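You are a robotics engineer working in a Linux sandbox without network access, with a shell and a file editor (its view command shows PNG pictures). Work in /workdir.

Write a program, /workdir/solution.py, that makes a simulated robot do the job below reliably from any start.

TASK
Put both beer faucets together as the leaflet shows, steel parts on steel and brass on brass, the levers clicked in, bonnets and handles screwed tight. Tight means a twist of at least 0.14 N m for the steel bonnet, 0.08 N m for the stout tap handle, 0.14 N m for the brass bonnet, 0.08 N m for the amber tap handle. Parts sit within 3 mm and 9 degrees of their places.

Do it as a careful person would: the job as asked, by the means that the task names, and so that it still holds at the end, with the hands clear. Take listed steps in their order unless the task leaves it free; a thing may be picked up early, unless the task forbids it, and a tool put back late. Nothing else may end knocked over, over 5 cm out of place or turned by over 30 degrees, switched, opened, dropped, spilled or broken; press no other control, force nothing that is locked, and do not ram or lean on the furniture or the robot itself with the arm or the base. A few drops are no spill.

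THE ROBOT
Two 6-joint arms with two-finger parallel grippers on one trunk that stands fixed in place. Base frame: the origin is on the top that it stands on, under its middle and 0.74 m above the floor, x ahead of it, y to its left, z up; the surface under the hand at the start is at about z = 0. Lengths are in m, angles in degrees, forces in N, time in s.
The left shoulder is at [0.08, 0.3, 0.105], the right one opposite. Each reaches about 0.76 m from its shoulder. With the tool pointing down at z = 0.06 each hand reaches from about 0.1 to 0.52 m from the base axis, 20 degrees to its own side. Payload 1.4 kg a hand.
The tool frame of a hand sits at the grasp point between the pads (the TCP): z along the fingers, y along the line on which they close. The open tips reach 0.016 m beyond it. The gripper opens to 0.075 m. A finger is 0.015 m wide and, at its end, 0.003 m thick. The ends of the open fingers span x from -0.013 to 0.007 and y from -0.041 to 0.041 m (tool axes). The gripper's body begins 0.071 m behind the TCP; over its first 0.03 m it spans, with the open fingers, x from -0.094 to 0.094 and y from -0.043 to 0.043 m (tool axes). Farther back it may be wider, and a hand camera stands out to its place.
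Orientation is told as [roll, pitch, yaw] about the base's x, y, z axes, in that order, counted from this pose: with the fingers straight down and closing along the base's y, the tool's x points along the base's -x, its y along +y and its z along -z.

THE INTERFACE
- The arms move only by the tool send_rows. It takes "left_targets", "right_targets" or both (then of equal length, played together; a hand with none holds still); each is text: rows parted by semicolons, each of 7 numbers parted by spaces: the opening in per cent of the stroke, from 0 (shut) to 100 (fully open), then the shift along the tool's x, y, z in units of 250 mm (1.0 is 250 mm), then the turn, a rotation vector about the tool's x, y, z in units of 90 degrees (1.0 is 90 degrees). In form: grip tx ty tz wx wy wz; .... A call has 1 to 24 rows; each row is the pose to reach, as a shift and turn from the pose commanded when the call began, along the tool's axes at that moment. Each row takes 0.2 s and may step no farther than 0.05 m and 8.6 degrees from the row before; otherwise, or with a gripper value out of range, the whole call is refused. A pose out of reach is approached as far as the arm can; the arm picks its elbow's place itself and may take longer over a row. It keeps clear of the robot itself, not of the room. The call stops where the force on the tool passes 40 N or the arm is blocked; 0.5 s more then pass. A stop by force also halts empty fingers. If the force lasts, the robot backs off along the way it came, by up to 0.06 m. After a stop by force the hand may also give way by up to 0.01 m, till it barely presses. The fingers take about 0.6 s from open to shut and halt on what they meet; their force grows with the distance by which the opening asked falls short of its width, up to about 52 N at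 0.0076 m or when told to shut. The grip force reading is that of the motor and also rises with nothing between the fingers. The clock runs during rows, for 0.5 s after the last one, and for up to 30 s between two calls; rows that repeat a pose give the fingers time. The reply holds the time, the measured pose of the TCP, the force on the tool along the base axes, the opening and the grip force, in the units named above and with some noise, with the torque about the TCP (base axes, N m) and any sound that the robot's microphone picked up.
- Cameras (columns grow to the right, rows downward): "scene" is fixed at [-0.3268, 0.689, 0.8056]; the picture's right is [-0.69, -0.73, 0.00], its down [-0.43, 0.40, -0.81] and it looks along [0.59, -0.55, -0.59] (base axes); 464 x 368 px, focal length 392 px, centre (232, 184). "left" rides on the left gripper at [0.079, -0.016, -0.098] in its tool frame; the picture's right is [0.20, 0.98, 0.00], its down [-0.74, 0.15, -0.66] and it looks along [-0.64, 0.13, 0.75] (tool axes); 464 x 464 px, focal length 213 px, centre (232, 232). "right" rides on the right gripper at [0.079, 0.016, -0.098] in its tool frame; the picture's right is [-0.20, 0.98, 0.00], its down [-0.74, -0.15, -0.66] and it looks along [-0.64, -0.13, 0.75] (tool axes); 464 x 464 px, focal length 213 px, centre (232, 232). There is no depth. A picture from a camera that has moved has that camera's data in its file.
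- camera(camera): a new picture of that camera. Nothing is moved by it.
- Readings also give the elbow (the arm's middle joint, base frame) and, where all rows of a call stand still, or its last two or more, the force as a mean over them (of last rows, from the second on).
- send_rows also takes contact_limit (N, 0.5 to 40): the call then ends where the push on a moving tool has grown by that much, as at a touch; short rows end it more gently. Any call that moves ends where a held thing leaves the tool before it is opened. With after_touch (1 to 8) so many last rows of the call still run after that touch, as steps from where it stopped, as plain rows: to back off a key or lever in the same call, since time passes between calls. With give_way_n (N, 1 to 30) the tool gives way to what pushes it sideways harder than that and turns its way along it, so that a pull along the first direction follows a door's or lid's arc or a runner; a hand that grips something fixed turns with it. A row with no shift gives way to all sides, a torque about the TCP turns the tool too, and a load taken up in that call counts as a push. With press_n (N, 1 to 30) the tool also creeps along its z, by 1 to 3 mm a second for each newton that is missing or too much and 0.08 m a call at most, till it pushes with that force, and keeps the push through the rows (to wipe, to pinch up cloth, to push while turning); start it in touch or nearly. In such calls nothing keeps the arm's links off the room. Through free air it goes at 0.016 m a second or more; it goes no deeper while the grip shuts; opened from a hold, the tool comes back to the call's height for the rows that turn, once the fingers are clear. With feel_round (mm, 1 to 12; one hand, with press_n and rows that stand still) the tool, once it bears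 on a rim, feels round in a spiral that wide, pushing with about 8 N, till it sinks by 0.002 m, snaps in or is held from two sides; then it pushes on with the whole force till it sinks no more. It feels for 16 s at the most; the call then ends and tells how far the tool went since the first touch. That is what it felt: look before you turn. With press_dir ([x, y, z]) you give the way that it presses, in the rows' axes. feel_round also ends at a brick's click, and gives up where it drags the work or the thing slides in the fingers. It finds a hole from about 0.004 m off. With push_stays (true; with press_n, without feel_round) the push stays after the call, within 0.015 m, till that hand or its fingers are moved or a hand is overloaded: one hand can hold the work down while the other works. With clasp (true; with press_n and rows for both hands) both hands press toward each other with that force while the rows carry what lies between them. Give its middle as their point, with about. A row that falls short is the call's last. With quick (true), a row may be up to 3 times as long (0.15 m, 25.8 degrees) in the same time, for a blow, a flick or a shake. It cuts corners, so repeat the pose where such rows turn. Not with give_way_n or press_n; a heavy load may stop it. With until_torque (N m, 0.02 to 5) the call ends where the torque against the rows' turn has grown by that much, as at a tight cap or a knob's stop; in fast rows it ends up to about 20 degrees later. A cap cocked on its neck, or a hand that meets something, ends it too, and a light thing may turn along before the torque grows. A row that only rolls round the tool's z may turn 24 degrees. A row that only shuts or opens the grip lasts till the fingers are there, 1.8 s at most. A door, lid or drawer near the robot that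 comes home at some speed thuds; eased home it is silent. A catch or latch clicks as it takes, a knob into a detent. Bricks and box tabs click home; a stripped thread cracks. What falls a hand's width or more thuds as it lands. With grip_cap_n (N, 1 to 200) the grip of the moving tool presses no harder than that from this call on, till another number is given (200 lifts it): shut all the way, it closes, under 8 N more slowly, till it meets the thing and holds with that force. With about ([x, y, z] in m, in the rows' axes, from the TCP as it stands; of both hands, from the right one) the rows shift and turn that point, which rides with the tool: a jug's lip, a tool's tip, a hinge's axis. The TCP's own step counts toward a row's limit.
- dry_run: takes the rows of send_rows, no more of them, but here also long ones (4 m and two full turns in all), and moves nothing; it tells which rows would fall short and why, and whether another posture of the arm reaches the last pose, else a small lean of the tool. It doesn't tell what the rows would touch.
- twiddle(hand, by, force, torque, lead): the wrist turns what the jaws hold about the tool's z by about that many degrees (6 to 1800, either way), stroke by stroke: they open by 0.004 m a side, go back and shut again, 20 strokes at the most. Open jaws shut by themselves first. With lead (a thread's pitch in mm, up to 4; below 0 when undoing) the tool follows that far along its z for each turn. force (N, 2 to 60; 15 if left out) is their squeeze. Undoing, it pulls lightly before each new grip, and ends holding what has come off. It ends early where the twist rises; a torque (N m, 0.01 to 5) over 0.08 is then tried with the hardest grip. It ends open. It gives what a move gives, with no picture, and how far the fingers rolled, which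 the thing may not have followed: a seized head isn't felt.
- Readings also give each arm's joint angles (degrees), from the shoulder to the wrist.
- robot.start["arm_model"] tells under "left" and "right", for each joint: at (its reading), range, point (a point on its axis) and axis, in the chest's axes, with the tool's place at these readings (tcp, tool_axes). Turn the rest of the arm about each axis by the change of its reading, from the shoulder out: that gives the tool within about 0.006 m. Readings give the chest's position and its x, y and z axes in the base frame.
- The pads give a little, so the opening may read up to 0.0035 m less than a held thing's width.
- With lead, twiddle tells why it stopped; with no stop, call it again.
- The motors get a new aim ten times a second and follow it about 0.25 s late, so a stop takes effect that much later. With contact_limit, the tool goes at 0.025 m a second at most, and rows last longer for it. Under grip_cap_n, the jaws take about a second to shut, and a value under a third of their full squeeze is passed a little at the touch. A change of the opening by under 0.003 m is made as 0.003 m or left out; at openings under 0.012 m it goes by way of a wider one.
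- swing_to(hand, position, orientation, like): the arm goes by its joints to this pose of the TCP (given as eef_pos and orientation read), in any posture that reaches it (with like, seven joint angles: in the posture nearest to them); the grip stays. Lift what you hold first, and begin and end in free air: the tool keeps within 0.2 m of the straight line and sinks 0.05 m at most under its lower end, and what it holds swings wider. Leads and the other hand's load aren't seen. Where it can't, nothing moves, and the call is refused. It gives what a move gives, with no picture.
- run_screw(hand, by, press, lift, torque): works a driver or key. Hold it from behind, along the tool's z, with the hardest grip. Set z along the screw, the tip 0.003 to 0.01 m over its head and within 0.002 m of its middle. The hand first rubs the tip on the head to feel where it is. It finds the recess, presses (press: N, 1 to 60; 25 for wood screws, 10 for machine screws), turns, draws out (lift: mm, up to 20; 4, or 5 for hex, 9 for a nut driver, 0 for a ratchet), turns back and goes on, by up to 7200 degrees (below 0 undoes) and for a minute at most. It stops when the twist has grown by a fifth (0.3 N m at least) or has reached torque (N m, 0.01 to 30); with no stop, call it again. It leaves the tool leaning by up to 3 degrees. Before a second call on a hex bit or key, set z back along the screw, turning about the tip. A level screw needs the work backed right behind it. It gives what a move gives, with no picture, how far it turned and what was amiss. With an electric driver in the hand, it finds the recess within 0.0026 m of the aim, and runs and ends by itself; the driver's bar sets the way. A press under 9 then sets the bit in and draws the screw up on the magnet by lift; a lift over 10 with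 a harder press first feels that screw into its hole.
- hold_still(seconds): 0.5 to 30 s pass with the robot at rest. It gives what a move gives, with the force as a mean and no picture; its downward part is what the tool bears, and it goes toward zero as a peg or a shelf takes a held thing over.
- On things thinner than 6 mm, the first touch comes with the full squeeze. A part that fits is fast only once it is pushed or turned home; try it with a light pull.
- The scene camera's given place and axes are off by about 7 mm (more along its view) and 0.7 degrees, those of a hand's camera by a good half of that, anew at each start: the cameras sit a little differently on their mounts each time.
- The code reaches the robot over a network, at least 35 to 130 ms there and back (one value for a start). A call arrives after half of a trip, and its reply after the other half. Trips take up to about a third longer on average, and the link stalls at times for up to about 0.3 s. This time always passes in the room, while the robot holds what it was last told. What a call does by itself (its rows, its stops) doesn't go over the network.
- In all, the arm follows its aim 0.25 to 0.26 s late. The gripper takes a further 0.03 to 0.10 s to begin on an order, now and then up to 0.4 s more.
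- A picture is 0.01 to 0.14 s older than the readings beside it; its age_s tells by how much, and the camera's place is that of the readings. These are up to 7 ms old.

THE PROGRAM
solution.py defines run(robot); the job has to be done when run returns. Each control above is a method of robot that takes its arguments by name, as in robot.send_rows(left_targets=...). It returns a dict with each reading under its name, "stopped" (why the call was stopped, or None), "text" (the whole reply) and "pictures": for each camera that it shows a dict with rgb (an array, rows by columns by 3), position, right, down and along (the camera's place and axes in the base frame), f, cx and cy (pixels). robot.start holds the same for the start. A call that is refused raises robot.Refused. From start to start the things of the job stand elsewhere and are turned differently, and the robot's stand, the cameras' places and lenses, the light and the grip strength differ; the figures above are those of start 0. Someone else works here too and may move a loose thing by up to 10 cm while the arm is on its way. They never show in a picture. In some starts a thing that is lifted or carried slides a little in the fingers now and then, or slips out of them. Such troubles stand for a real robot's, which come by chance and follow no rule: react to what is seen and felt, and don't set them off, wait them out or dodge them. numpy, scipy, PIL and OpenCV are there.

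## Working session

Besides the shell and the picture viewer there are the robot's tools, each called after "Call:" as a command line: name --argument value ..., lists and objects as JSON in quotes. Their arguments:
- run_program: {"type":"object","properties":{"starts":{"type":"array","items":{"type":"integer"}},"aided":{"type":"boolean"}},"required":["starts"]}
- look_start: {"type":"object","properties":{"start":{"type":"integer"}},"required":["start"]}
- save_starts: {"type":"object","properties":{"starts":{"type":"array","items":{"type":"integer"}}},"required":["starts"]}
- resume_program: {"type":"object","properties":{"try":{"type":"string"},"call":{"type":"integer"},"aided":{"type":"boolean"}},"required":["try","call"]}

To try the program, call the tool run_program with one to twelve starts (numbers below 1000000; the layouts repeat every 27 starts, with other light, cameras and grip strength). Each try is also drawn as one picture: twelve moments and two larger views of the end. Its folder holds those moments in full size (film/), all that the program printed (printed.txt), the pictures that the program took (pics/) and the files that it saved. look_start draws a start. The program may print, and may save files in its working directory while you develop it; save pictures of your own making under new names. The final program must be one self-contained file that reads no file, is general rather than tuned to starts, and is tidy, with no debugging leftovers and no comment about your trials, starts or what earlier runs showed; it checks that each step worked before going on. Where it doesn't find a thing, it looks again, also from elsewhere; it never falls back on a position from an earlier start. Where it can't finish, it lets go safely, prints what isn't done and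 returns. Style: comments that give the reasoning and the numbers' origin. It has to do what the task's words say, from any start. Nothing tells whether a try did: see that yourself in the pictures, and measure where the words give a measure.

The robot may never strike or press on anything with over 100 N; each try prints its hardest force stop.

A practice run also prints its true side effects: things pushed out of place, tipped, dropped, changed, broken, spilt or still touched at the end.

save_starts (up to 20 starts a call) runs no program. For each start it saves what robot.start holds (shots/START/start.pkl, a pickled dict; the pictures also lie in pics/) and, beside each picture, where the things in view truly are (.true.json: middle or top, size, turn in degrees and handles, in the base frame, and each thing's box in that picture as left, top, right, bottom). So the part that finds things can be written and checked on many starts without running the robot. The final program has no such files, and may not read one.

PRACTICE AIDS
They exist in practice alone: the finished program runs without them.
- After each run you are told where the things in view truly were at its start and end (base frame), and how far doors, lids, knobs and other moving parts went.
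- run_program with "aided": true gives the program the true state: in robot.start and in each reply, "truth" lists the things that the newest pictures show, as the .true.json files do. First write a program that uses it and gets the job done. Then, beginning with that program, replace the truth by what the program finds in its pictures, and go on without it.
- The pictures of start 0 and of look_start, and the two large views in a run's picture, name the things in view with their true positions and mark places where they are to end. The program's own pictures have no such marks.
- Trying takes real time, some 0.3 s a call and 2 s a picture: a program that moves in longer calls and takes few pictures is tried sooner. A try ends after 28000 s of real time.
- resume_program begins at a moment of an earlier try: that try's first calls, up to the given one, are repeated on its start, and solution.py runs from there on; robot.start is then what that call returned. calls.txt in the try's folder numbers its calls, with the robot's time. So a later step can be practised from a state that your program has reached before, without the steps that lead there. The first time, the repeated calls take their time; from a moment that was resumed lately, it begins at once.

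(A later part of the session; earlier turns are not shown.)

View /workdir/tmp/m.png

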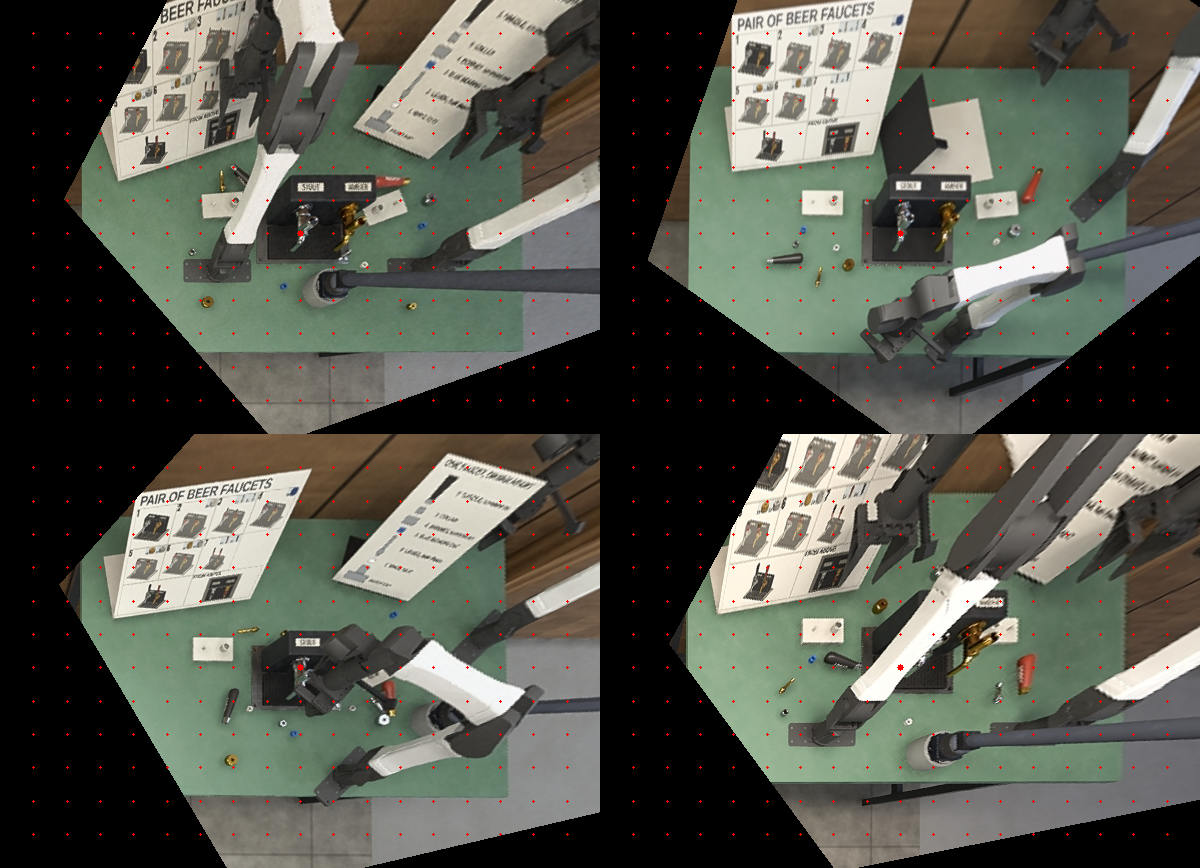

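```bash
cd /workdir && wc -l src/* && cat src/a_kin.py src/b_edges.py
```

```text
   164 src/a_kin.py
   193 src/b_edges.py
   239 src/c_models.py
   116 src/c_shapes.py
   431 src/d_arm.py
   177 src/e_calib.py
   441 src/f_find.py
   267 src/g_scene.py
   277 src/h_plan.py
   266 src/i_hands.py
   489 src/j_job.py
    23 src/k_run.py
  3083 total
"""Puts two beer faucets together as their leaflet shows.

The arms' readings are off by degrees, and the parts fit to about a millimetre. So each arm
first calibrates itself and its camera on the faucet stand. The hand cameras then map the
table and find the twelve parts by their colours and outlines. Each part is looked at from
close by, picked up, and felt into its place; each step is checked by sight, touch or sound.
After a mishap the hands are freed, the table is looked over again, and the step is tried anew.

Lengths are in m and angles in radians, unless MM or DEG stands beside them.
"""

import contextlib
import copy
import itertools
import re

import cv2
import numpy as np
from scipy.optimize import least_squares
from scipy.spatial.transform import Rotation

MM, DEG = 1e-3, np.pi / 180
UP = np.array([0.0, 0.0, 1.0])


# ======================================================================================
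# Geometry
# ======================================================================================

def unit(v):
    return v / np.linalg.norm(v, axis=-1, keepdims=True)


def turn(axis, angle):
    """Rotation matrices about the x (0), y (1) or z (2) axis; angle may be an array."""
    cos, sin = np.cos(angle), np.sin(angle)
    i, j = (axis + 1) % 3, (axis + 2) % 3
    m = np.zeros(np.shape(angle) + (3, 3))
    m[..., axis, axis] = 1
    m[..., i, i] = m[..., j, j] = cos
    m[..., j, i], m[..., i, j] = sin, -sin
    return m


def from_rotvec(v):
    return Rotation.from_rotvec(v).as_matrix()


def to_rotvec(m):
    return Rotation.from_matrix(m).as_rotvec()


def heading(angle):
    """Level unit vectors at these angles from the base's x."""
    return np.stack([np.cos(angle), np.sin(angle), np.zeros(np.shape(angle))], -1)


def azimuth(v):
    return np.arctan2(v[..., 1], v[..., 0])


def level_distance(a, b):
    return np.linalg.norm((np.asarray(a) - b)[..., :2], axis=-1)


FINGERS_DOWN = np.diag([-1.0, 1.0, -1.0])


def tool_axes(facing, lean, bank=0.0):
    """Tool axes with the fingers leaning from straight down toward the azimuth `facing`.

    The hand camera trails behind; the jaws close along a level line unless banked.
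    """
    return turn(2, facing) @ turn(0, bank) @ turn(1, -np.asarray(lean)) @ FINGERS_DOWN


# ======================================================================================
# Arm kinematics. Lengths and ranges are those of robot.start["arm_model"]; `side` is +1
# for the left arm and -1 for its mirror image, the right one.
# ======================================================================================

UPPER_ARM, FOREARM, ELBOW_BEND, WRIST = 0.264, 0.2522, 13.76 * DEG, 0.074
TCP_FROM_WRIST = np.array([0.044, 0.0, 0.1662])
JOINT_MIN = np.array([-148, -88, 2, -88, 2, -118]) * DEG
JOINT_MAX = np.array([173, 118, 175, 88, 178, 118]) * DEG


def arm_foot(side):
    return np.array([0.06, 0.3 * side, 0.105])


def chain(side, q):
    """Joint places (shoulder, elbow, wrist pitch, wrist yaw), TCP and tool axes for q."""
    yaw = turn(2, -side * q[..., 0])
    shoulder = arm_foot(side) + 0.02 * yaw[..., 0]
    elbow = shoulder + UPPER_ARM * (yaw @ turn(1, q[..., 1]))[..., 2]
    pitch = elbow + FOREARM * (yaw @ turn(1, q[..., 1] + q[..., 2] - ELBOW_BEND))[..., 2]
    link = yaw @ turn(1, q[..., 1] + q[..., 2] + q[..., 3])
    wrist = pitch + WRIST * link[..., 2]
    axes = link @ turn(0, -side * (q[..., 4] - np.pi / 2)) @ turn(2, -side * q[..., 5])
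    return (shoulder, elbow, pitch, wrist), wrist + axes @ TCP_FROM_WRIST, axes


def forward(side, q):
    return chain(side, np.asarray(q))[1:]


def inverse(side, tcp, axes):
    """Joint angles for tool poses (elbow up); NaN where the arm is too short."""
    wrist = tcp - axes @ TCP_FROM_WRIST - arm_foot(side)
    yaw = azimuth(wrist)
    local = turn(2, -yaw) @ axes
    sway = np.arcsin(np.clip(-local[..., 1, 2], -1, 1))
    pitch = np.arctan2(local[..., 0, 2], local[..., 2, 2]) % (2 * np.pi)
    rest = turn(0, -sway) @ turn(1, -pitch) @ local
    roll = np.arctan2(rest[..., 1, 0], rest[..., 0, 0])
    out = np.hypot(wrist[..., 0], wrist[..., 1]) - 0.02 - WRIST * np.sin(pitch)
    up = wrist[..., 2] - WRIST * np.cos(pitch)
    cos = (out**2 + up**2 - UPPER_ARM**2 - FOREARM**2) / (2 * UPPER_ARM * FOREARM)
    bend = np.arccos(np.where(abs(cos) <= 1, cos, np.nan))
    shoulder = np.arctan2(out, up) - np.arctan2(FOREARM * np.sin(bend),
                                                UPPER_ARM + FOREARM * np.cos(bend))
    elbow = bend + ELBOW_BEND
    return np.stack([-side * yaw, shoulder, elbow, pitch - shoulder - elbow,
                     np.pi / 2 - side * sway, -side * roll], -1)


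def joint_room(q):
    """How far the nearest joint is from its end; negative where q can't be reached."""
    return np.nan_to_num(np.minimum(q - JOINT_MIN, JOINT_MAX - q).min(-1), nan=-1.0)


# Beyond the motors' encoders the links give under their own weight, and fall to one side of
# their gears' play as the torque passes JOINT_BALANCE (N m), give or take JOINT_STICK. The
# link masses (kg) are rough; the other figures are fitted to camera measurements with them.
LINK_MASS = (1.4, 1.0, 0.45, 0.9)
JOINT_GIVE = np.array([0.0, 0.056, 0.09, 0.19, 0.4, 0.0]) * DEG  # for each N m
JOINT_FALL = np.array([0.0, 0.39, 0.0, 0.19, 0.14, 0.0]) * DEG
JOINT_BALANCE = np.array([0.0, -1.0, 0.0, 0.015, 0.015, 0.0])
JOINT_STICK = np.array([1.0, 0.22, 1.0, 0.04, 0.03, 1.0])


def sag(side, q):
    """Angles by which gravity turns the links beyond their motors."""
    joints, _, axes = chain(side, q)
    yaw = turn(2, -side * q[..., 0])
    sway_axis = -side * (yaw @ turn(1, q[..., 1] + q[..., 2] + q[..., 3]))[..., 0]
    masses = [(a + b) / 2 for a, b in zip(joints, joints[1:])] + [joints[3] + 0.06 * axes[..., 2]]
    torque = np.zeros(q.shape)
    for j, axis in enumerate([yaw[..., 1]] * 3 + [sway_axis]):
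        moment = sum(kg * (at - joints[j]) for kg, at in zip(LINK_MASS[j:], masses[j:]))
        torque[..., j + 1] = 9.81 * (moment[..., 0] * axis[..., 1] - moment[..., 1] * axis[..., 0])
    return JOINT_GIVE * torque + JOINT_FALL * np.tanh((torque - JOINT_BALANCE) / JOINT_STICK)


def camera_mount(side, error=np.zeros(6)):
    """A hand camera's place and axes (right, down, along) in the tool frame.

    `error` is its shift and turn from the nominal mount that the interface states.
    """
    along = unit(np.array([-0.643, 0.1332 * side, 0.7541]))
    right = unit(np.array([along[1], -along[0], 0.0]))
    axes = np.stack([right, np.cross(along, right), along], 1)
    return np.array([0.0786, -0.0163 * side, -0.098]) + error[:3], from_rotvec(error[3:]) @ axes


# ======================================================================================
# Pictures and edge fitting
# ======================================================================================

class View:
    """A picture, with the place and axes (right, down, along) of its camera."""

    def __init__(self, picture):
        self.rgb = np.asarray(picture["rgb"], np.uint8)
        self.f = picture["f"]
        # cx and cy count from the picture's corner, array indices from a pixel's middle.
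        self.centre = np.array([picture["cx"], picture["cy"]]) - 0.5
        self.place = np.array(picture["position"], float)
        told = np.stack([picture["right"], picture["down"], picture["along"]], 1)
        self.axes = Rotation.from_matrix(told).as_matrix()
        self.blocked = np.zeros(self.rgb.shape[:2], np.uint8)

    def showing(self, image):
        """The same view with another picture in it."""
        other = copy.copy(self)
        other.rgb = image
        return other

    def pixels(self, points, pose=None):
        place, axes = pose or (self.place, self.axes)
        local = (points - place) @ axes
        return self.centre + self.f * local[..., :2] / np.maximum(local[..., 2:], 1e-4)

    def rays(self, pixels):
        flat = (np.asarray(pixels, float) - self.centre) / self.f
        return unit(np.concatenate([flat, np.ones(flat.shape[:-1] + (1,))], -1) @ self.axes.T)

    def on_level(self, pixels, z):
        rays = self.rays(pixels)
        return self.place + rays * (z - self.place[2]) / np.minimum(rays[..., 2:], -1e-3)

    def silhouette(self, bodies):
        """A mask of the pixels covered by convex bodies, each given by its corners."""
        mask = np.zeros(self.rgb.shape[:2], np.uint8)
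        for points in bodies:
            depth = (points - self.place) @ self.axes[:, 2] - 0.01
            front, back = depth > 0, depth <= 0
            if front.any():
                share = (depth[front, None] / (depth[front, None] - depth[back]))[..., None]
                cut = points[front, None] + share * (points[back] - points[front, None])
                pixels = self.pixels(np.r_[points[front], cut.reshape(-1, 3)])
                cv2.fillConvexPoly(mask, cv2.convexHull((4 * pixels).astype(np.int32)), 1, shift=2)
        return mask

    def shows(self, pixels, border=3):
        """Whether these pixels lie in the picture and off the camera's own gripper."""
        size = np.array(self.rgb.shape[1::-1])
        inside = ((pixels >= border) & (pixels <= size - 1 - border)).all(-1)
        index = np.clip(np.nan_to_num(pixels), 0, size - 1).round().astype(int)
        return inside & (self.blocked[index[..., 1], index[..., 0]] == 0)


def blurred(image, width):
    return cv2.GaussianBlur(np.float32(image), (0, 0), width)


def disc(radius):
    return cv2.getStructuringElement(cv2.MORPH_ELLIPSE, (2 * radius + 1,) * 2)


def sample(image, pixels):
    """Interpolated values of an image at an array of pixels."""
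    flat = np.clip(pixels.reshape(-1, 2), -9, 9999).astype(np.float32)
    width = 4096  # cv2.remap takes only maps with sides under 32767
    grid = np.resize(flat, (len(flat) // width + 1, np.clip(len(flat), 1, width), 2))
    values = cv2.remap(np.float32(image), grid, None, cv2.INTER_LINEAR,
                       borderMode=cv2.BORDER_REPLICATE)
    return values.reshape((-1,) + image.shape[2:])[:len(flat)].reshape(
        pixels.shape[:-1] + image.shape[2:])


GLARE = 0.34  # px by which blur shifts an edge to its darker side, as the pictures' gamma has it


def find_edges(image, pixels, normals, reach, polarity):
    """Offset (px) and height of the best colour step along each normal within `reach`.

    Polarity +1 asks for a step to brighter along the normal, -1 to darker, 0 for either.
    """
    steps = np.arange(-reach - 1.25, reach + 1.3, 0.5)
    tangents = normals[:, ::-1] * [1, -1]
    line = pixels[:, None] + steps[:, None] * normals[:, None]
    profile = sum(sample(image, line + k * tangents[:, None]) for k in (-1, 0, 1)) / 3
    rise = np.atleast_3d(profile[:, 3:] - profile[:, :-3])
    offsets = (steps[3:] + steps[:-3]) / 2
    height = np.linalg.norm(rise, axis=-1)
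    height *= polarity[:, None] * rise.sum(-1) >= 0
    peak = (height[:, 1:-1] >= height[:, :-2]) & (height[:, 1:-1] >= height[:, 2:])
    # A step of 60 levels is a sure edge: beyond that only nearness counts.
    merit = peak * np.tanh(height[:, 1:-1] / 60) * np.exp(-(offsets[1:-1] / reach)**2)
    best = merit.argmax(1)
    rows = np.arange(len(pixels))
    low, top, high = (height[rows, best + k] for k in range(3))
    between = np.clip(0.5 * (low - high) / np.minimum(low - 2 * top + high, -1e-6), -0.5, 0.5)
    offset = offsets[best + 1] + 0.5 * between
    if image.ndim == 3:
        offset += GLARE * rise[rows, best + 1].sum(-1) / np.maximum(np.sqrt(3) * top, 1e-6)
    return offset, top * peak[rows, best]


class Edges:
    """Points on a model's edges, with the edges' directions and the way out of the body."""

    def __init__(self, points, tangents, outward, polarity=0):
        self.points = np.asarray(points, float)
        self.tangents = np.broadcast_to(tangents, self.points.shape)
        self.outward = np.broadcast_to(outward, self.points.shape)
        self.polarity = np.broadcast_to(polarity, len(self.points))

    def __getitem__(self, keep):
        return Edges(self.points[keep], self.tangents[keep], self.outward[keep],
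                     self.polarity[keep])

    @staticmethod
    def join(parts):
        return Edges(*(np.concatenate([getattr(part, name) for part in parts])
                       for name in ("points", "tangents", "outward", "polarity")))

    @staticmethod
    def line(a, b, outward, polarity=0, spacing=4 * MM):
        a, b = np.asarray(a, float), np.asarray(b, float)
        count = max(1, round(np.linalg.norm(b - a) / spacing))
        share = (np.arange(count)[:, None] + 0.5) / count
        return Edges(a + share * (b - a), unit(b - a), outward, polarity)

    def moved(self, place, axes):
        return Edges(self.points @ axes.T + place, self.tangents @ axes.T,
                     self.outward @ axes.T, self.polarity)

    def in_picture(self, view, pose=None):
        """Pixels of the points, and the edges' outward normals in the picture."""
        pixels = view.pixels(self.points, pose)
        along = unit(view.pixels(self.points + 1e-4 * self.tangents, pose) - pixels + 1e-12)
        normals = along[:, ::-1] * [1, -1]
        out = view.pixels(self.points + 1e-4 * self.outward, pose) - pixels
        return pixels, normals * np.where((normals * out).sum(1) < 0, -1, 1)[:, None]


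class Fit:
    """Result of fit_edges: parameters, what the pictures tell of them, and how well it fits."""

    def __init__(self, x, information, share, count):
        self.x, self.information, self.share, self.count = x, information, share, count


EDGE_NOISE = 0.6  # px; twice the scatter of single points, as neighbours err alike
EDGE_FLOOR = 14.0  # colour levels; steps below that drown in the cameras' grain


def fit_edges(model, spread, reaches, start=None):
    """Fits parameters so that a model's edges lie on those in one or more pictures.

    model(x) gives a list of (view, camera pose or None, Edges, function of x that gives the
    pixels of those same edge points). Parameters have zero mean and the given spread.
    """
    spread = np.asarray(spread, float)
    x = np.zeros(len(spread)) if start is None else np.array(start, float)
    information, share, count = np.zeros((len(x), len(x))), 0.0, 0
    for reach in reaches:
        slopes, gaps, heights = [], [], []
        for view, pose, edges, pixels_at in model(x):
            pixels, normals = edges.in_picture(view, pose)
            seen = view.shows(pixels)
            if seen.sum() < 3:
                continue
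            pixels, normals = pixels[seen], normals[seen]
            gap, height = find_edges(view.rgb, pixels, normals, reach, edges.polarity[seen])
            height *= view.shows(pixels + gap[:, None] * normals)
            slopes.append(np.stack([((pixels_at(x + 1e-6 * e)[seen] - pixels) * normals).sum(1)
                                    for e in np.eye(len(x))], 1) / 1e-6)
            gaps.append(gap)
            heights.append(height)
        if not gaps:
            break
        slope, gap, height = np.concatenate(slopes), np.concatenate(gaps), np.concatenate(heights)
        trust = np.clip(height / EDGE_FLOOR - 0.5, 0, 1) / EDGE_NOISE**2
        step = np.zeros(len(x))
        for scale in np.geomspace(reach, max(0.7, reach / 5), 5):
            weight = trust / (1 + ((gap - slope @ step) / scale)**2)**2
            information = slope.T @ (slope * weight[:, None])
            step = np.linalg.solve(information + np.diag(spread**-2),
                                   slope.T @ (weight * gap) - x * spread**-2)
        x = x + step
        good = (abs(gap - slope @ step) < 0.8) & (height > EDGE_FLOOR)
        share, count = good.mean(), good.sum()
    return Fit(x, information, share, count)
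```

```bash
cd /workdir && cat src/c_models.py src/d_arm.py
```

```text
def corners(low, high):
    return np.array([[x, y, z] for x in (low[0], high[0]) for y in (low[1], high[1])
                     for z in (low[2], high[2])])


def ray_hits_box(eye, points, low, high):
    """Whether the box lies between the eye and each point."""
    way = points - eye
    way = np.where(abs(way) < 1e-9, 1e-9, way)
    a, b = (np.asarray(low) - eye) / way, (np.asarray(high) - eye) / way
    enter, leave = np.minimum(a, b).max(-1), np.maximum(a, b).min(-1)
    return (enter < leave) & (enter < 1) & (leave > 0)


# ======================================================================================
# The gripper as its own camera sees it. Finger points are (x, distance out from the pad,
# z) in the tool frame, triangulated from pictures at several openings.
# ======================================================================================

FINGER_BACK = [((5.67, 3.25, 12.08), (5.64, 6.89, -8.13), (0, 1, 0), 8),
               ((5.82, 8.43, -14.56), (5.91, 22.1, -47.37), (0, 1, 0), 14),
               ((5.57, 0.6, 14.7), (5.57, 1.8, 14.7), (0, 0, 1), 1)]
FINGER_PAD = [((-9.0, -0.2, 10.57), (-34.54, 1.15, -17.33), (-1, -1, 0), 12),
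              ((3.5, 0.15, 15.05), (-6.5, 0.06, 14.44), (0, -1, 1), 3)]
FINGER_PIECES = [
    np.array([(x, y, z) for x, z, thick in [(6, 15, 3), (-7, 15, 3), (6, -11, 7.5), (-29, -11, 7.5)]
              for y in (-0.3, thick)]) * MM,
    np.array([(x, y, z) for x, z, thick in [(6, -11, 7.5), (-29, -11, 7.5), (7, -54, 26),
                                            (8, -70, 26), (-60, -33, 10), (-94, -50, 14),
                                            (-94, -70, 26)] for y in (0.5, thick)]) * MM]
GRIPPER_BODY = corners((-0.094, -0.052, -0.16), (0.004, 0.052, -0.066))


def on_finger(points, finger, opening):
    return np.asarray(points) * [1, finger, 1] + [0, finger * opening / 2, 0]


def finger_edges(opening):
    """The outlines of open fingers, dark against whatever lies behind them."""
    parts = []
    for finger in (-1, 1):
        for a, b, outward, count in FINGER_BACK + FINGER_PAD:
            a, b = on_finger(np.array([a, b]) * MM, finger, opening)
            parts.append(Edges.line(a, b, np.array(outward) * [1, finger, 1], 1,
                                    np.linalg.norm(b - a) / count))
    return Edges.join(parts)


def gripper_mask(view, mount, opening, margin=3):
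    mask = np.zeros(view.rgb.shape[:2], np.uint8)
    pieces = [on_finger(piece, finger, opening) for piece in FINGER_PIECES for finger in (-1, 1)]
    for piece in pieces + [GRIPPER_BODY]:
        outline = cv2.convexHull((16 * view.pixels(piece, mount)).astype(np.int32))
        cv2.fillConvexPoly(mask, outline, 1, shift=4)
    return cv2.dilate(mask, disc(margin))


# ======================================================================================
# The faucet stand, in its own frame: origin under the middle of its plate, x from the
# spouts to the back, y toward the steel faucet. Measured from calibrated pictures.
# ======================================================================================

PLATE = np.array([(-97.2, -134.5, 0.0), (97.2, 134.5, 4.0)]) * MM
PLATE_NEAR_EDGE = 3.2 * MM  # its sides mirror the mat, so a near edge shows at this height
TRAY, TRAY_ROUND = np.array([(-87.8, -105.1, 4.2), (8.3, 105.1, 14.5)]) * MM, 2.3 * MM
TOWER, TOWER_ROUND = np.array([(12.9, -109.5, 4.2), (81.7, 109.5, 122.1)]) * MM, 4.9 * MM
BOLT = np.array([85.0, 122.0, 7.0]) * MM  # the top of one of the four in the plate's corners
LABEL_MIDDLE, LABEL_HALF = np.array([47.3, 60.0, 122.8]) * MM, np.array([10.0, 32.0]) * MM
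NECK_RIM = np.array([-42.5, 60.0, 130.9]) * MM
FAUCET_BOXES = np.array([[(-84, -14, 78), (15, 14, 110)], [(-88, -9, 45), (-68, 9, 90)],
                         [(-4, -19, 74), (15, 19, 114)]]) * MM


def box_outline(eye, box, rounding, skip):
    """The outline of a dark box with rounded edges. `skip` names edges by their way out."""
    low, high = box[0] + rounding, box[1] - rounding
    parts = []
    for along in np.eye(3)[high - low > 0.03]:
        for signs in ((-1, -1), (-1, 1), (1, -1), (1, 1)):
            out = np.insert(signs, along.argmax(), 0)
            corner = np.where(out > 0, high, low)
            to_eye = (eye - corner) * (1 - along)
            across = unit(np.cross(along, to_eye))
            normal = np.sign(across @ out) * across + rounding * to_eye / (to_eye @ to_eye)
            if (normal * out + along).min() > 0.05 and not skip(out):
                start = corner + rounding * normal
                parts.append(Edges.line(start + 6 * MM * along,
                                        start + (high - low - 6 * MM) * along, normal, 1, 7 * MM))
    return parts


def stand_edges(eye):
    """The edges of the stand that show clearly from a point in its frame."""
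    # Where tray and tower meet, dark lies on dark and the edge is unsure.
    parts = box_outline(eye, TRAY, TRAY_ROUND, lambda out: out[0] > 0)
    parts += box_outline(eye, TOWER, TOWER_ROUND, lambda out: out[2] < 0)
    for across, along in (np.eye(3)[:2], np.eye(3)[1::-1]):
        for out in (-across, across):
            middle = out * PLATE[1]
            middle[2] = PLATE_NEAR_EDGE if (eye - middle) @ out > 0 else PLATE[1, 2]
            reach = along * (PLATE[1] - 8 * MM)
            parts.append(Edges.line(middle - reach, middle + reach, out, 0, 7 * MM))
            for side in (-1, 1) if eye[2] > 0.15 else ():
                middle = LABEL_MIDDLE * [1, side, 1] + out * (LABEL_HALF @ across[:2])
                reach = along * (LABEL_HALF @ along[:2] - 2 * MM)
                parts.append(Edges.line(middle - reach, middle + reach, out, -1))
    edges = Edges.join(parts)
    hidden = ray_hits_box(eye, edges.points, TOWER[0] + 4 * MM, TOWER[1] - 4 * MM)
    neck = np.array([(-57, -15, 100), (-27, 15, 133)]) * MM
    for side in (-1, 1):
        for low, high in [*FAUCET_BOXES, neck] + np.array([0, side * NECK_RIM[1], 0]):
            hidden |= ray_hits_box(eye, edges.points, low, high)
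    return edges[~hidden]


# ======================================================================================
# Obstacles
# ======================================================================================

class Solid:
    """A box (3 half sizes) or a cylinder about its z (radius, half length), maybe padded."""

    def __init__(self, middle, half, axes=np.eye(3), pad=0.0):
        self.middle, self.half = np.asarray(middle, float), np.asarray(half, float)
        self.axes, self.pad = axes, pad

    @staticmethod
    def box(low, high):
        return Solid((np.asarray(low) + high) / 2, (np.asarray(high) - low) / 2)

    @staticmethod
    def rod(a, b, radius):
        a, b = np.asarray(a, float), np.asarray(b, float)
        return Solid((a + b) / 2, (radius, np.linalg.norm(b - a) / 2), axes_about(b - a))

    def moved(self, place, axes):
        return Solid(axes @ self.middle + place, self.half, axes @ self.axes, self.pad)

    def hull(self, margin=0.0):
        half = self.half + self.pad + margin
        if len(half) == 3:
            return corners(-half, half) @ self.axes.T + self.middle
        rim = half[0] * heading(np.arange(0, 360, 30) * DEG)
        return np.r_[rim - half[1] * UP, rim + half[1] * UP] @ self.axes.T + self.middle

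    def distance(self, points):
        local = abs((points - self.middle) @ self.axes)
        if len(self.half) == 2:
            local = np.stack([np.hypot(local[..., 0], local[..., 1]), local[..., 2]], -1)
        beyond = local - self.half
        return (np.sqrt((np.maximum(beyond, 0)**2).sum(-1)) + np.minimum(beyond.max(-1), 0)
                - self.pad)


def axes_about(direction):
    """Some right-handed axes whose z is the given direction."""
    z = unit(np.asarray(direction, float))
    x = unit(np.cross(UP if abs(z[2]) < 0.9 else [0.0, 1.0, 0.0], z))
    return np.stack([x, np.cross(z, x), z], 1)


def stand_solids():
    """The plate and the tray first, then all that stands on them."""
    solids = [Solid.box(*PLATE), Solid.box(*TRAY), Solid.box(*TOWER)]
    for side in (-1, 1):
        solids += [Solid.box(*box) for box in FAUCET_BOXES + [0, side * NECK_RIM[1], 0]]
        rim = NECK_RIM * [1, side, 1]
        solids.append(Solid.rod(rim - 0.03 * UP, rim, 12 * MM))
        solids += [Solid.rod(top * [1, 1, 0], top, 6 * MM)
                   for top in BOLT * [[1, side, 1], [-1, side, 1]]]
    return solids


ARM_PLATE, ARM_PLATE_HALF = arm_foot(1) * [1, 1, 0], np.array([34.5, 99, 3]) * MM


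def robot_solids():
    """What doesn't move of the robot."""
    # The mast between the arms: its foot, its leaning pole and the room under its head.
    solids = [Solid.rod((0, 0, 0), (0, 0, 0.05), 0.051), Solid.rod((0, 0, 0), (0, 0, 0.09), 0.043),
              Solid.rod((0, 0, 0.07), (-0.2, 0, 0.55), 0.033),
              Solid.rod((0, 0, 0.07), (-0.1, 0, 0.65), 0.033)]
    for side in (-1, 1):
        # An arm's plate, its base motor and the room that its shoulder sweeps.
        foot = ARM_PLATE * [1, side, 1]
        solids += [Solid(foot, ARM_PLATE_HALF), Solid.rod(foot, foot + 0.07 * UP, 0.039),
                   Solid.rod(foot + 0.06 * UP, foot + 0.14 * UP, 0.06)]
    return solids


def hand_balls(side, opening):
    """Balls (x, y, z, radius in the tool frame) that cover the gripper and its camera."""
    finger = [(x, 1.5, 13.3, 1.7) for x in (4.3, 0.8, -2.7, -6)]
    finger += [(x, 2, 8, 2.2) for x in (3.8, -4, -10.5)] + [(x, 2.5, 1, 3) for x in (3, -6, -16)]
    finger += [(x, 3.5, -9, 4) for x in (2, -11, -24)] + [(x, 6, -22, 6.5) for x in (0, -18, -38)]
    finger += [(x, 9, -37, 10) for x in (-3, -28, -55)]
    finger += [(x, 13, -57, 14) for x in (-6, -32, -58, -82)]
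    finger = np.array(finger) * MM
    balls = [np.c_[on_finger(finger[:, :3], sign, opening), finger[:, 3]] for sign in (-1, 1)]
    body = [(x, y, -84, 20) for x in (-10, -44, -78) for y in (-34, 0, 34)]
    body += [(-44, 0, z, 36) for z in (-115, -145)]
    body += [(87, -18 * side, -107, 24), (55, -12 * side, -128, 15), (20, -6 * side, -146, 15)]
    return np.concatenate(balls + [np.array(body) * MM])


def from_guard(points):
    """The way to each point from the level bar that is guarded over the nearer arm's plate."""
    middle = (ARM_PLATE + [0.002, 0, 0.038]) * np.where(points[..., 1:2] > 0, 1, [1, -1, 1])
    return points - np.clip(points, middle - [0, 0.071, 0], middle + [0, 0.071, 0])


def guard_gap(side, q, opening):
    """How far a hand is from the guard that the robot keeps round the nearer arm's foot.

    The guard is far coarser than the parts; this is a fit to dry_run's refusals, good to 5 mm.
    """
    tcp, axes = forward(side, q)
    finger = np.array([(2, 19, -50), (-2, -3, 9)]) * MM
    balls = np.r_[np.array([(93, -20 * side, -111), (-53, 0, -68)]) * MM,
                  on_finger(finger, -1, opening), on_finger(finger, 1, opening)]
    at = tcp[..., None, :] + balls @ axes.swapaxes(-1, -2)
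    bar = np.linalg.norm(from_guard(at), axis=-1)
    at[..., 1] = abs(at[..., 1])
    post = np.linalg.norm(at - np.clip(at, ARM_PLATE, ARM_PLATE + 0.135 * UP), axis=-1) - 0.019
    return (np.minimum(bar, post) - np.array([55, 109, 52, 53, 52, 53]) * MM).min(-1)


def link_balls(side, q):
    """Places and radii of balls that cover the upper arm, the forearm and the wrist."""
    (shoulder, elbow, pitch, wrist), _, _ = chain(side, q)
    yaw = turn(2, -side * q[..., 0])
    forearm = (yaw @ turn(1, q[..., 1] + q[..., 2]))[..., 2]
    motor_side = -(yaw @ turn(1, q[..., 1] + q[..., 2] + q[..., 3]))[..., 0]
    places = [shoulder + share * (elbow - shoulder) for share in (0.3, 0.5, 0.7, 1.0)]
    places += [pitch - back * forearm for back in (0.21, 0.15, 0.1, 0.05, 0.0)]
    places += [wrist, wrist + 0.057 * motor_side]
    return np.stack(places, -2), np.array([45, 45, 45, 60, 58, 42, 42, 42, 48, 50, 43]) * MM


# ======================================================================================
# One arm: its calibrated model, its moves and its camera
# ======================================================================================

STROKE = 0.075
ROW_SHIFT, ROW_TURN = 0.04, 8 * DEG  # a little under the interface's limits for one row

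# What self-calibration estimates for each arm, and how large each error may be: the
# camera's mount (shift, turn), the joints' zeros, the foot (shift, tilt), the links' give.
MOUNT, ZEROS, FOOT_SHIFT, FOOT_TILT, GIVE = (slice(0, 6), slice(6, 12), slice(12, 15),
                                             slice(15, 17), slice(17, 23))
ERROR_SPREAD = np.r_[[4 * MM] * 3, [0.4 * DEG] * 3, [2.5 * DEG] * 6, [2.5 * MM] * 3,
                     [1 * DEG] * 2, [0.2] * 6]
# A link that its weight doesn't hold to one side trails its motor by this much. What then
# remains unexplained in a single pose is JOINT_NOISE.
PLAY = np.array([0.115, 0.0, 0.0, 0.02, 0.01, 0.01]) * DEG
JOINT_NOISE = np.array([0.07, 0.025, 0.03, 0.035, 0.035, 0.025]) * DEG
# Friction holds a motor this far short of its aim.
FRICTION = np.array([0.25, 0.42, 0.42, 0.36, 0.38, 0.25]) * DEG
# A swing that dies away leaves each joint in the middle of its friction band.
DITHER = np.outer([1, -1, 0.9, -0.8, 0.7, -0.6, 0.4, 0], [0.7, 1, -1, 1, -1, 0.7]) * 0.55 * DEG
STIFFNESS = np.array([80.0, 80.0, 80.0, 10.0, 10.0, 10.0])  # N m per radian behind the aim
TORQUE_NOISE = np.array([0.25, 0.35, 0.35, 0.03, 0.03, 0.02])  # N m, from sticking and slipping
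NO_LOAD = np.zeros((0, 4))


class Trouble(Exception):
    """A step went wrong; the caller may try again another way."""


class OutOfReach(Trouble):
    """The arm can't take a pose, or the robot won't let it."""


class Blocked(Trouble):
    """The robot ended a move because the hand didn't follow."""


def true_pose(side, motors, errors, trail=0.0):
    """Where the tool truly is at these motor angles."""
    q = motors + errors[ZEROS] + sag(side, motors) * (1 + errors[GIVE]) + trail
    tcp, axes = forward(side, q)
    tilt, foot = from_rotvec(np.r_[errors[FOOT_TILT], 0]), arm_foot(side) * [1, 1, 0]
    return (tcp - foot) @ tilt.T + foot + errors[FOOT_SHIFT], tilt @ axes


def true_camera(side, motors, errors, trail=0.0):
    tcp, axes = true_pose(side, motors, errors, trail)
    place, turned = camera_mount(side, errors[MOUNT])
    return tcp + axes @ place, axes @ turned


class Arm:
    def __init__(self, robot, side):
        self.robot, self.side = robot, side
        self.name = "left" if side > 0 else "right"
        self.errors = np.zeros(len(ERROR_SPREAD))
        self.trail = np.zeros(6)
        self.motors = None
        self.read(robot.start)
        self.aim = self.motors.copy()
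        self.adrift = False  # whether the robot's own aim may differ from that one
        self.opening = STROKE
        self.refused = np.zeros((0, 6))  # postures in which the robot would meet itself
        self.load = NO_LOAD  # balls that cover a held thing, in the tool frame
< truncated lines 307-375 >
...:
                reply = self.robot.send_rows(**self.rows(batch, self.opening), **options)
            except self.robot.Refused as refusal:
                raise Trouble(f"a move was refused ({refusal})") from refusal
            for aim in batch:
                # Follow each motor through its friction to know on which side the play lies.
                motors = np.clip(self.motors, aim - FRICTION, aim + FRICTION)
                self.trail = np.clip(self.trail - (motors - self.motors), -PLAY, PLAY)
                self.motors = motors
            self.read(reply)
            self.heard.append(str(reply.get("heard", "")))
            fell_short = next((key for key in reply if "out of reach" in key), None)
            if reply["stopped"] or fell_short:
                self.aim, self.adrift = self.motors.copy(), bool(fell_short)
                return reply["stopped"] or fell_short
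            self.aim = batch[-1].copy()
        return None

    def pushing(self, motors, force):
        """Aims that make the fingertips push with this force (a vector) at these motor angles."""
        tcps, axes = forward(self.side, motors[..., None, :] + 1e-6 * np.eye(7, 6, -1))
        work = ((tcps + 0.015 * axes[..., 2]) * force[..., None, :]).sum(-1)
        return motors + (work[..., 1:] - work[..., :1]) / 1e-6 / STIFFNESS

    def trace(self, tcps, axes, force=0 * UP):
        """Moves through close poses, each motor's aim leading by as much as friction holds it."""
        path = self.motors_for(tcps, axes)
        lead = FRICTION * np.clip(np.diff(np.r_[[self.motors], path], axis=0) / (0.04 * DEG), -1, 1)
        aims = self.pushing(path, force) + lead
        if joint_room(aims).min() < 0:
            raise OutOfReach(f"a pose is out of the {self.name} hand's reach")
        stop = self.play(aims)
        if stop:
            kind = Blocked if "blocked" in stop else Trouble
            raise (OutOfReach if "out of reach" in stop else kind)(
                f"the {self.name} hand was stopped: {stop}")

    def glide(self, tcp, axes, step=4 * MM):
        """Moves along a straight line, by `step` (and 0.6 degrees for each mm of it) a row."""
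        start, start_axes = true_pose(self.side, self.motors, self.errors)
        spin = to_rotvec(axes @ start_axes.T)
        length = max(np.linalg.norm(tcp - start), np.linalg.norm(spin) / DEG / 0.6 * MM)
        count = int(length / step) + 1
        share = np.arange(1, count + 1)[:, None] / count
        self.trace(start + share * (tcp - start), from_rotvec(share * spin) @ start_axes)

    def shift(self, way):
        tcp, axes = self.pose()
        self.glide(tcp + way, axes)

    def settle(self, tcp, axes, point, tolerance):
        """Shakes the joints loose till a point of the tool frame is where this pose puts it."""
        goal, bias = self.motors_for(tcp, axes), np.zeros(6)
        for attempt in range(6):
            now, now_axes = self.pose()
            if np.linalg.norm((now - tcp + (now_axes - axes) @ point) * [1, 1, 0.5]) < tolerance:
                break
            if attempt:
                bias -= 0.5 * (self.motors - goal)
            self.play(goal + bias + DITHER * (-1)**attempt)

    def find_aim(self):
        """Lets the free arm come to rest on the robot's aim, unknown since a move fell short."""
        rests, self.adrift = [], False
        for swing in (DITHER, -DITHER):
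            self.play(self.aim + swing)
            rests.append(self.motors)
        self.aim = np.mean(rests, 0)

    def twist(self, pivot, facing):
        """The hand's clockwise twist (N m) about the upright through a pivot, friction included.

        The joints' torques are split into forces through the pivot, a moment that tips the hand
        toward its facing, and the twist. Nothing tips it much sideways.
        """
        tcps, axes = true_pose(self.side, self.motors + 1e-6 * np.eye(7, 6, -1), self.errors)
        shifts = tcps[1:] + axes[1:] @ ((pivot - tcps[0]) @ axes[0]) - pivot
        spins = to_rotvec(axes[1:] @ axes[0].T) @ turn(2, facing)
        slopes = np.c_[shifts, spins] / 1e-6 / TORQUE_NOISE[:, None]
        torques = STIFFNESS * (self.aim - self.motors) / TORQUE_NOISE
        spread = np.array([20, 20, 20, 0.03, 1, 1])
        return -np.linalg.solve(slopes.T @ slopes + np.diag(spread**-2), slopes.T @ torques)[5]

    def lean_on(self, force):
        """Builds up a push on what the hand holds or touches."""
        self.play(np.linspace(self.aim, self.pushing(self.motors, force), 7)[1:])

    def relax(self):
        """Takes the push off whatever the hand touches, so that it won't jump when let go."""
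        self.play([self.motors] * 2, pace=0.5)

    def open(self, opening):
        self.play([self.aim] * 2, opening)

    def shut(self, force):
        self.play([self.aim] * 2, 0.0, grip_cap_n=force)

    def look(self):
        """A new picture of the hand camera, posed by the calibrated model."""
        return self.posed(self.robot.camera(camera=self.name)["pictures"][self.name])

    def posed(self, picture):
        view = View(picture)
        view.side, view.motors, view.trail = self.side, self.motors.copy(), self.trail.copy()
        view.opening = self.width
        return self.repose(view)

    def repose(self, view):
        view.place, view.axes = true_camera(self.side, view.motors, self.errors, view.trail)
        view.blocked = gripper_mask(view, camera_mount(self.side, self.errors[MOUNT]), view.opening)
        return view


# ======================================================================================
# The room: what stands where, and paths that keep clear of it
# ======================================================================================

LITTER = 30 * MM  # nothing loose is higher than a lying handle (28 mm)


class Room:
    def __init__(self, arms):
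        self.arms = arms
        self.solids = {"robot": robot_solids()}
        self.random = np.random.default_rng(0)

    def distance(self, points, ignore=(), beyond=0.05):
        """Distance of points from the nearest solid; exact only up to `beyond`."""
        flat = points.reshape(-1, 3)
        nearest = np.full(len(flat), beyond + 0.1)
        for name, solids in self.solids.items():
            for solid in solids if name not in ignore else ():
                extent = (abs(solid.axes) @ solid.half[[0, -2, -1]]) + solid.pad + beyond
                near = np.flatnonzero(abs(flat[:, 0] - solid.middle[0]) < extent[0])
                near = near[(abs(flat[near, 1:] - solid.middle[1:]) < extent[1:]).all(1)]
                nearest[near] = np.minimum(nearest[near], solid.distance(flat[near]))
        return nearest.reshape(points.shape[:-1])

    def balls(self, arm, motors, opening, load):
        hand = np.concatenate([hand_balls(arm.side, opening), load])
        tcp, axes = true_pose(arm.side, motors, arm.errors)
        links, radii = link_balls(arm.side, motors)
        places = tcp[..., None, :] + hand[:, :3] @ axes.swapaxes(-1, -2)
        return np.concatenate([links, places], -2), np.r_[radii, hand[:, 3]]

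    def clearance(self, arm, motors, opening=None, load=None, ignore=(), working=False):
        """The least gap between the arm, with what it holds, and all else, for each posture.

        On its way the arm keeps above whatever may lie about. While `working` its fingertips
        may reach the table, and the other arm is taken to be out of the way.
        """
        motors = np.atleast_2d(motors)
        gaps = np.full(len(motors), -1.0)
        usable = joint_room(motors) > 0.7 * DEG
        if not usable.any():
            return gaps
        opening = max(arm.opening, arm.width) if opening is None else opening
        places, radii = self.balls(arm, motors[usable], opening, arm.load if load is None else load)
        # The upper arm stands on its foot, so it counts only as an obstacle for the hand.
        upper, lower, hand = slice(0, 4), slice(4, None), slice(8, None)
        floor = np.where(radii < 5 * MM, -5 * MM, 0) if working else np.full(len(radii), LITTER)
        gap = np.minimum(self.distance(places[:, lower], ignore, 0.09),
                         places[:, lower, 2] - floor[lower])
        own = np.linalg.norm(places[:, hand, None] - places[:, None, upper], axis=-1)
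        gap = np.minimum((gap - radii[lower]).min(1),
                         (own - radii[hand, None] - radii[upper]).min((1, 2)))
        guard = guard_gap(arm.side, motors[usable], opening)
        gap = np.minimum(gap, (guard + 4 * MM) / 3 if working else guard + 8 * MM)
        for posture in arm.refused:
            unlike = np.linalg.norm(motors[usable] - posture, axis=1)
            gap = np.minimum(gap, 0.25 * (unlike - 5 * DEG))
        other = self.arms[-arm.side]
        theirs, their_radii = self.balls(other, other.motors, max(other.opening, other.width),
                                         other.load)
        if working:
            theirs, their_radii = theirs[:1], their_radii[:1]
        squares = ((places**2).sum(-1)[..., None] + (theirs**2).sum(-1) - 2 * places @ theirs.T)
        apart = (np.sqrt(np.maximum(squares, 0)) - their_radii).min(-1) - radii
        # The robot keeps its arms apart by itself, and would cut a move short to do so.
        gaps[usable] = np.minimum(gap, apart.min(1) - 0.015)
        return gaps

    def route(self, arm, goal, margin=0.015):
        """Way points in motor angles from the arm's place to the goal (RRT-Connect)."""
        ends = np.clip([arm.aim, goal], JOINT_MIN + 1 * DEG, JOINT_MAX - 1 * DEG)
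        # An end that lies close to something may be left no closer than it is.
        end_gaps = np.minimum(self.clearance(arm, ends), margin) - 1.5 * MM

        def free(a, b):
            steps = np.linspace(a, b, int(abs(b - a).max() / (1.5 * DEG)) + 2)
            away = abs(steps[:, None] - ends).max(-1)
            needed = np.minimum(end_gaps + 0.05 * np.maximum(away - 2 * DEG, 0), margin).min(1)
            return all((self.clearance(arm, steps[k::4]) >= needed[k::4]).all()
                       for k in (2, 0, 1, 3) if k < len(steps))

        if free(*ends):
            return [goal]
        trees = [([end], [None]) for end in ends]
        low = np.maximum(np.minimum(ends.min(0), [-20 * DEG] * 6) - 25 * DEG, JOINT_MIN)
        high = np.minimum(ends.max(0) + 25 * DEG, JOINT_MAX)
        low[2:5] = np.maximum(ends.min(0)[2:5] - 45 * DEG, JOINT_MIN[2:5])
        for attempt in range(1500):
            target = self.random.uniform(low, high)
            reached = []
            for nodes, parents in trees if attempt % 2 else trees[::-1]:
                nearest = int(np.linalg.norm(np.array(nodes) - target, axis=1).argmin())
                if not reached:
                    way = target - nodes[nearest]
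                    stride = self.random.uniform(5, 30) * DEG
                    target = nodes[nearest] + way * min(1, stride / abs(way).max())
                if not free(nodes[nearest], target):
                    break
                nodes.append(target)
                parents.append(nearest)
                reached.append(target)
            if len(reached) == 2:
                break
        else:
            raise Trouble("no free way for the arm")
        halves = []
        for nodes, parents in trees:
            at, half = len(nodes) - 1, []
            while at is not None:
                half.append(nodes[at])
                at = parents[at]
            halves.append(half)
        path, short = halves[0][::-1] + halves[1][1:], []
        while len(path) > 1:
            skip = next(k for k in range(len(path) - 1, 0, -1) if k == 1 or free(path[0], path[k]))
            path = path[skip:]
            short.append(path[0])
        return short

    def travel(self, arm, goal):
        """Moves to the goal. The robot keeps more room to itself than the balls do, so ask it."""
        try:
            for _ in range(8):
                path = self.route(arm, goal)
                refused = arm.balks_at(path)
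                if refused is None:
                    break
                if abs(refused - goal).max() < 4 * DEG:
                    raise Trouble("the arm would meet the robot there")
                arm.refused = np.r_[arm.refused, [refused]]
            else:
                raise Trouble("no way past the robot itself")
        finally:
            arm.refused = arm.refused[:0]
        stop = arm.play(path + [goal])
        if stop:
            raise Trouble(f"the {arm.name} arm was stopped on its way: {stop}")
        if arm.adrift:
            arm.find_aim()

    def viewpoints(self, arm, target, distances, slants, count=4000, margin=0.02, spot=(232, 125)):
        """Free postures from which the hand camera has the target near a pixel clear of the jaws.

        `slants` bound the ray's angle from straight down. Gives motor angles and camera places.
        """
        facing = self.random.uniform(-np.pi, np.pi, count)
        slant = self.random.uniform(*slants, count)
        rays = heading(facing) * np.sin(slant)[:, None] - UP * np.cos(slant)[:, None]
        eyes = target - rays * self.random.uniform(*distances, (count, 1))
        place, turned = camera_mount(arm.side, arm.errors[MOUNT])
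        in_tool = axes_about(turned @ [(spot[0] - 232) / 213, (spot[1] - 232) / 213, 1])
        spin = self.random.uniform(-np.pi, np.pi, count)
        axes = turn(2, facing) @ turn(1, np.pi - slant) @ turn(2, spin) @ in_tool.T
        motors = arm.motors_for(eyes - axes @ place, axes)
        sway = abs(motors[:, 4] - np.pi / 2)
        keep = np.flatnonzero((joint_room(motors) > 4 * DEG) & (sway < 1.15))[:300]
        keep = keep[self.clearance(arm, motors[keep]) > margin]
        return motors[keep], eyes[keep]

    def in_sight(self, arm, motors, eyes, target, ignore=()):
        """Whether neither a solid nor the arm itself stands between each eye and the target."""
        rays = eyes[:, None] + np.linspace(0.1, 0.93, 16)[:, None] * (target - eyes)[:, None]
        places, radii = link_balls(arm.side, motors)
        own = np.linalg.norm(rays[:, :, None] - places[:, None, :8], axis=-1) - radii[:8]
        return (self.distance(rays, ignore).min(1) > 2 * MM) & (own.min((1, 2)) > 0)

    def visit(self, arm, postures, merit):
        """Goes to the best of these postures that can be reached; tells whether there was one."""
        for k in np.argsort(-merit)[:4]:
            try:
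                self.travel(arm, postures[k])
                return True
            except Trouble:
                continue
        return False

    def park(self, arm):
        """Takes the hand to its own side, above the boards and short of the cards."""
        goal = arm.motors_for(np.array([0.28, 0.36 * arm.side, 0.2]),
                              tool_axes(10 * DEG * arm.side, 30 * DEG))
        if abs(arm.motors - goal).max() > 3 * DEG:
            self.travel(arm, goal)
```

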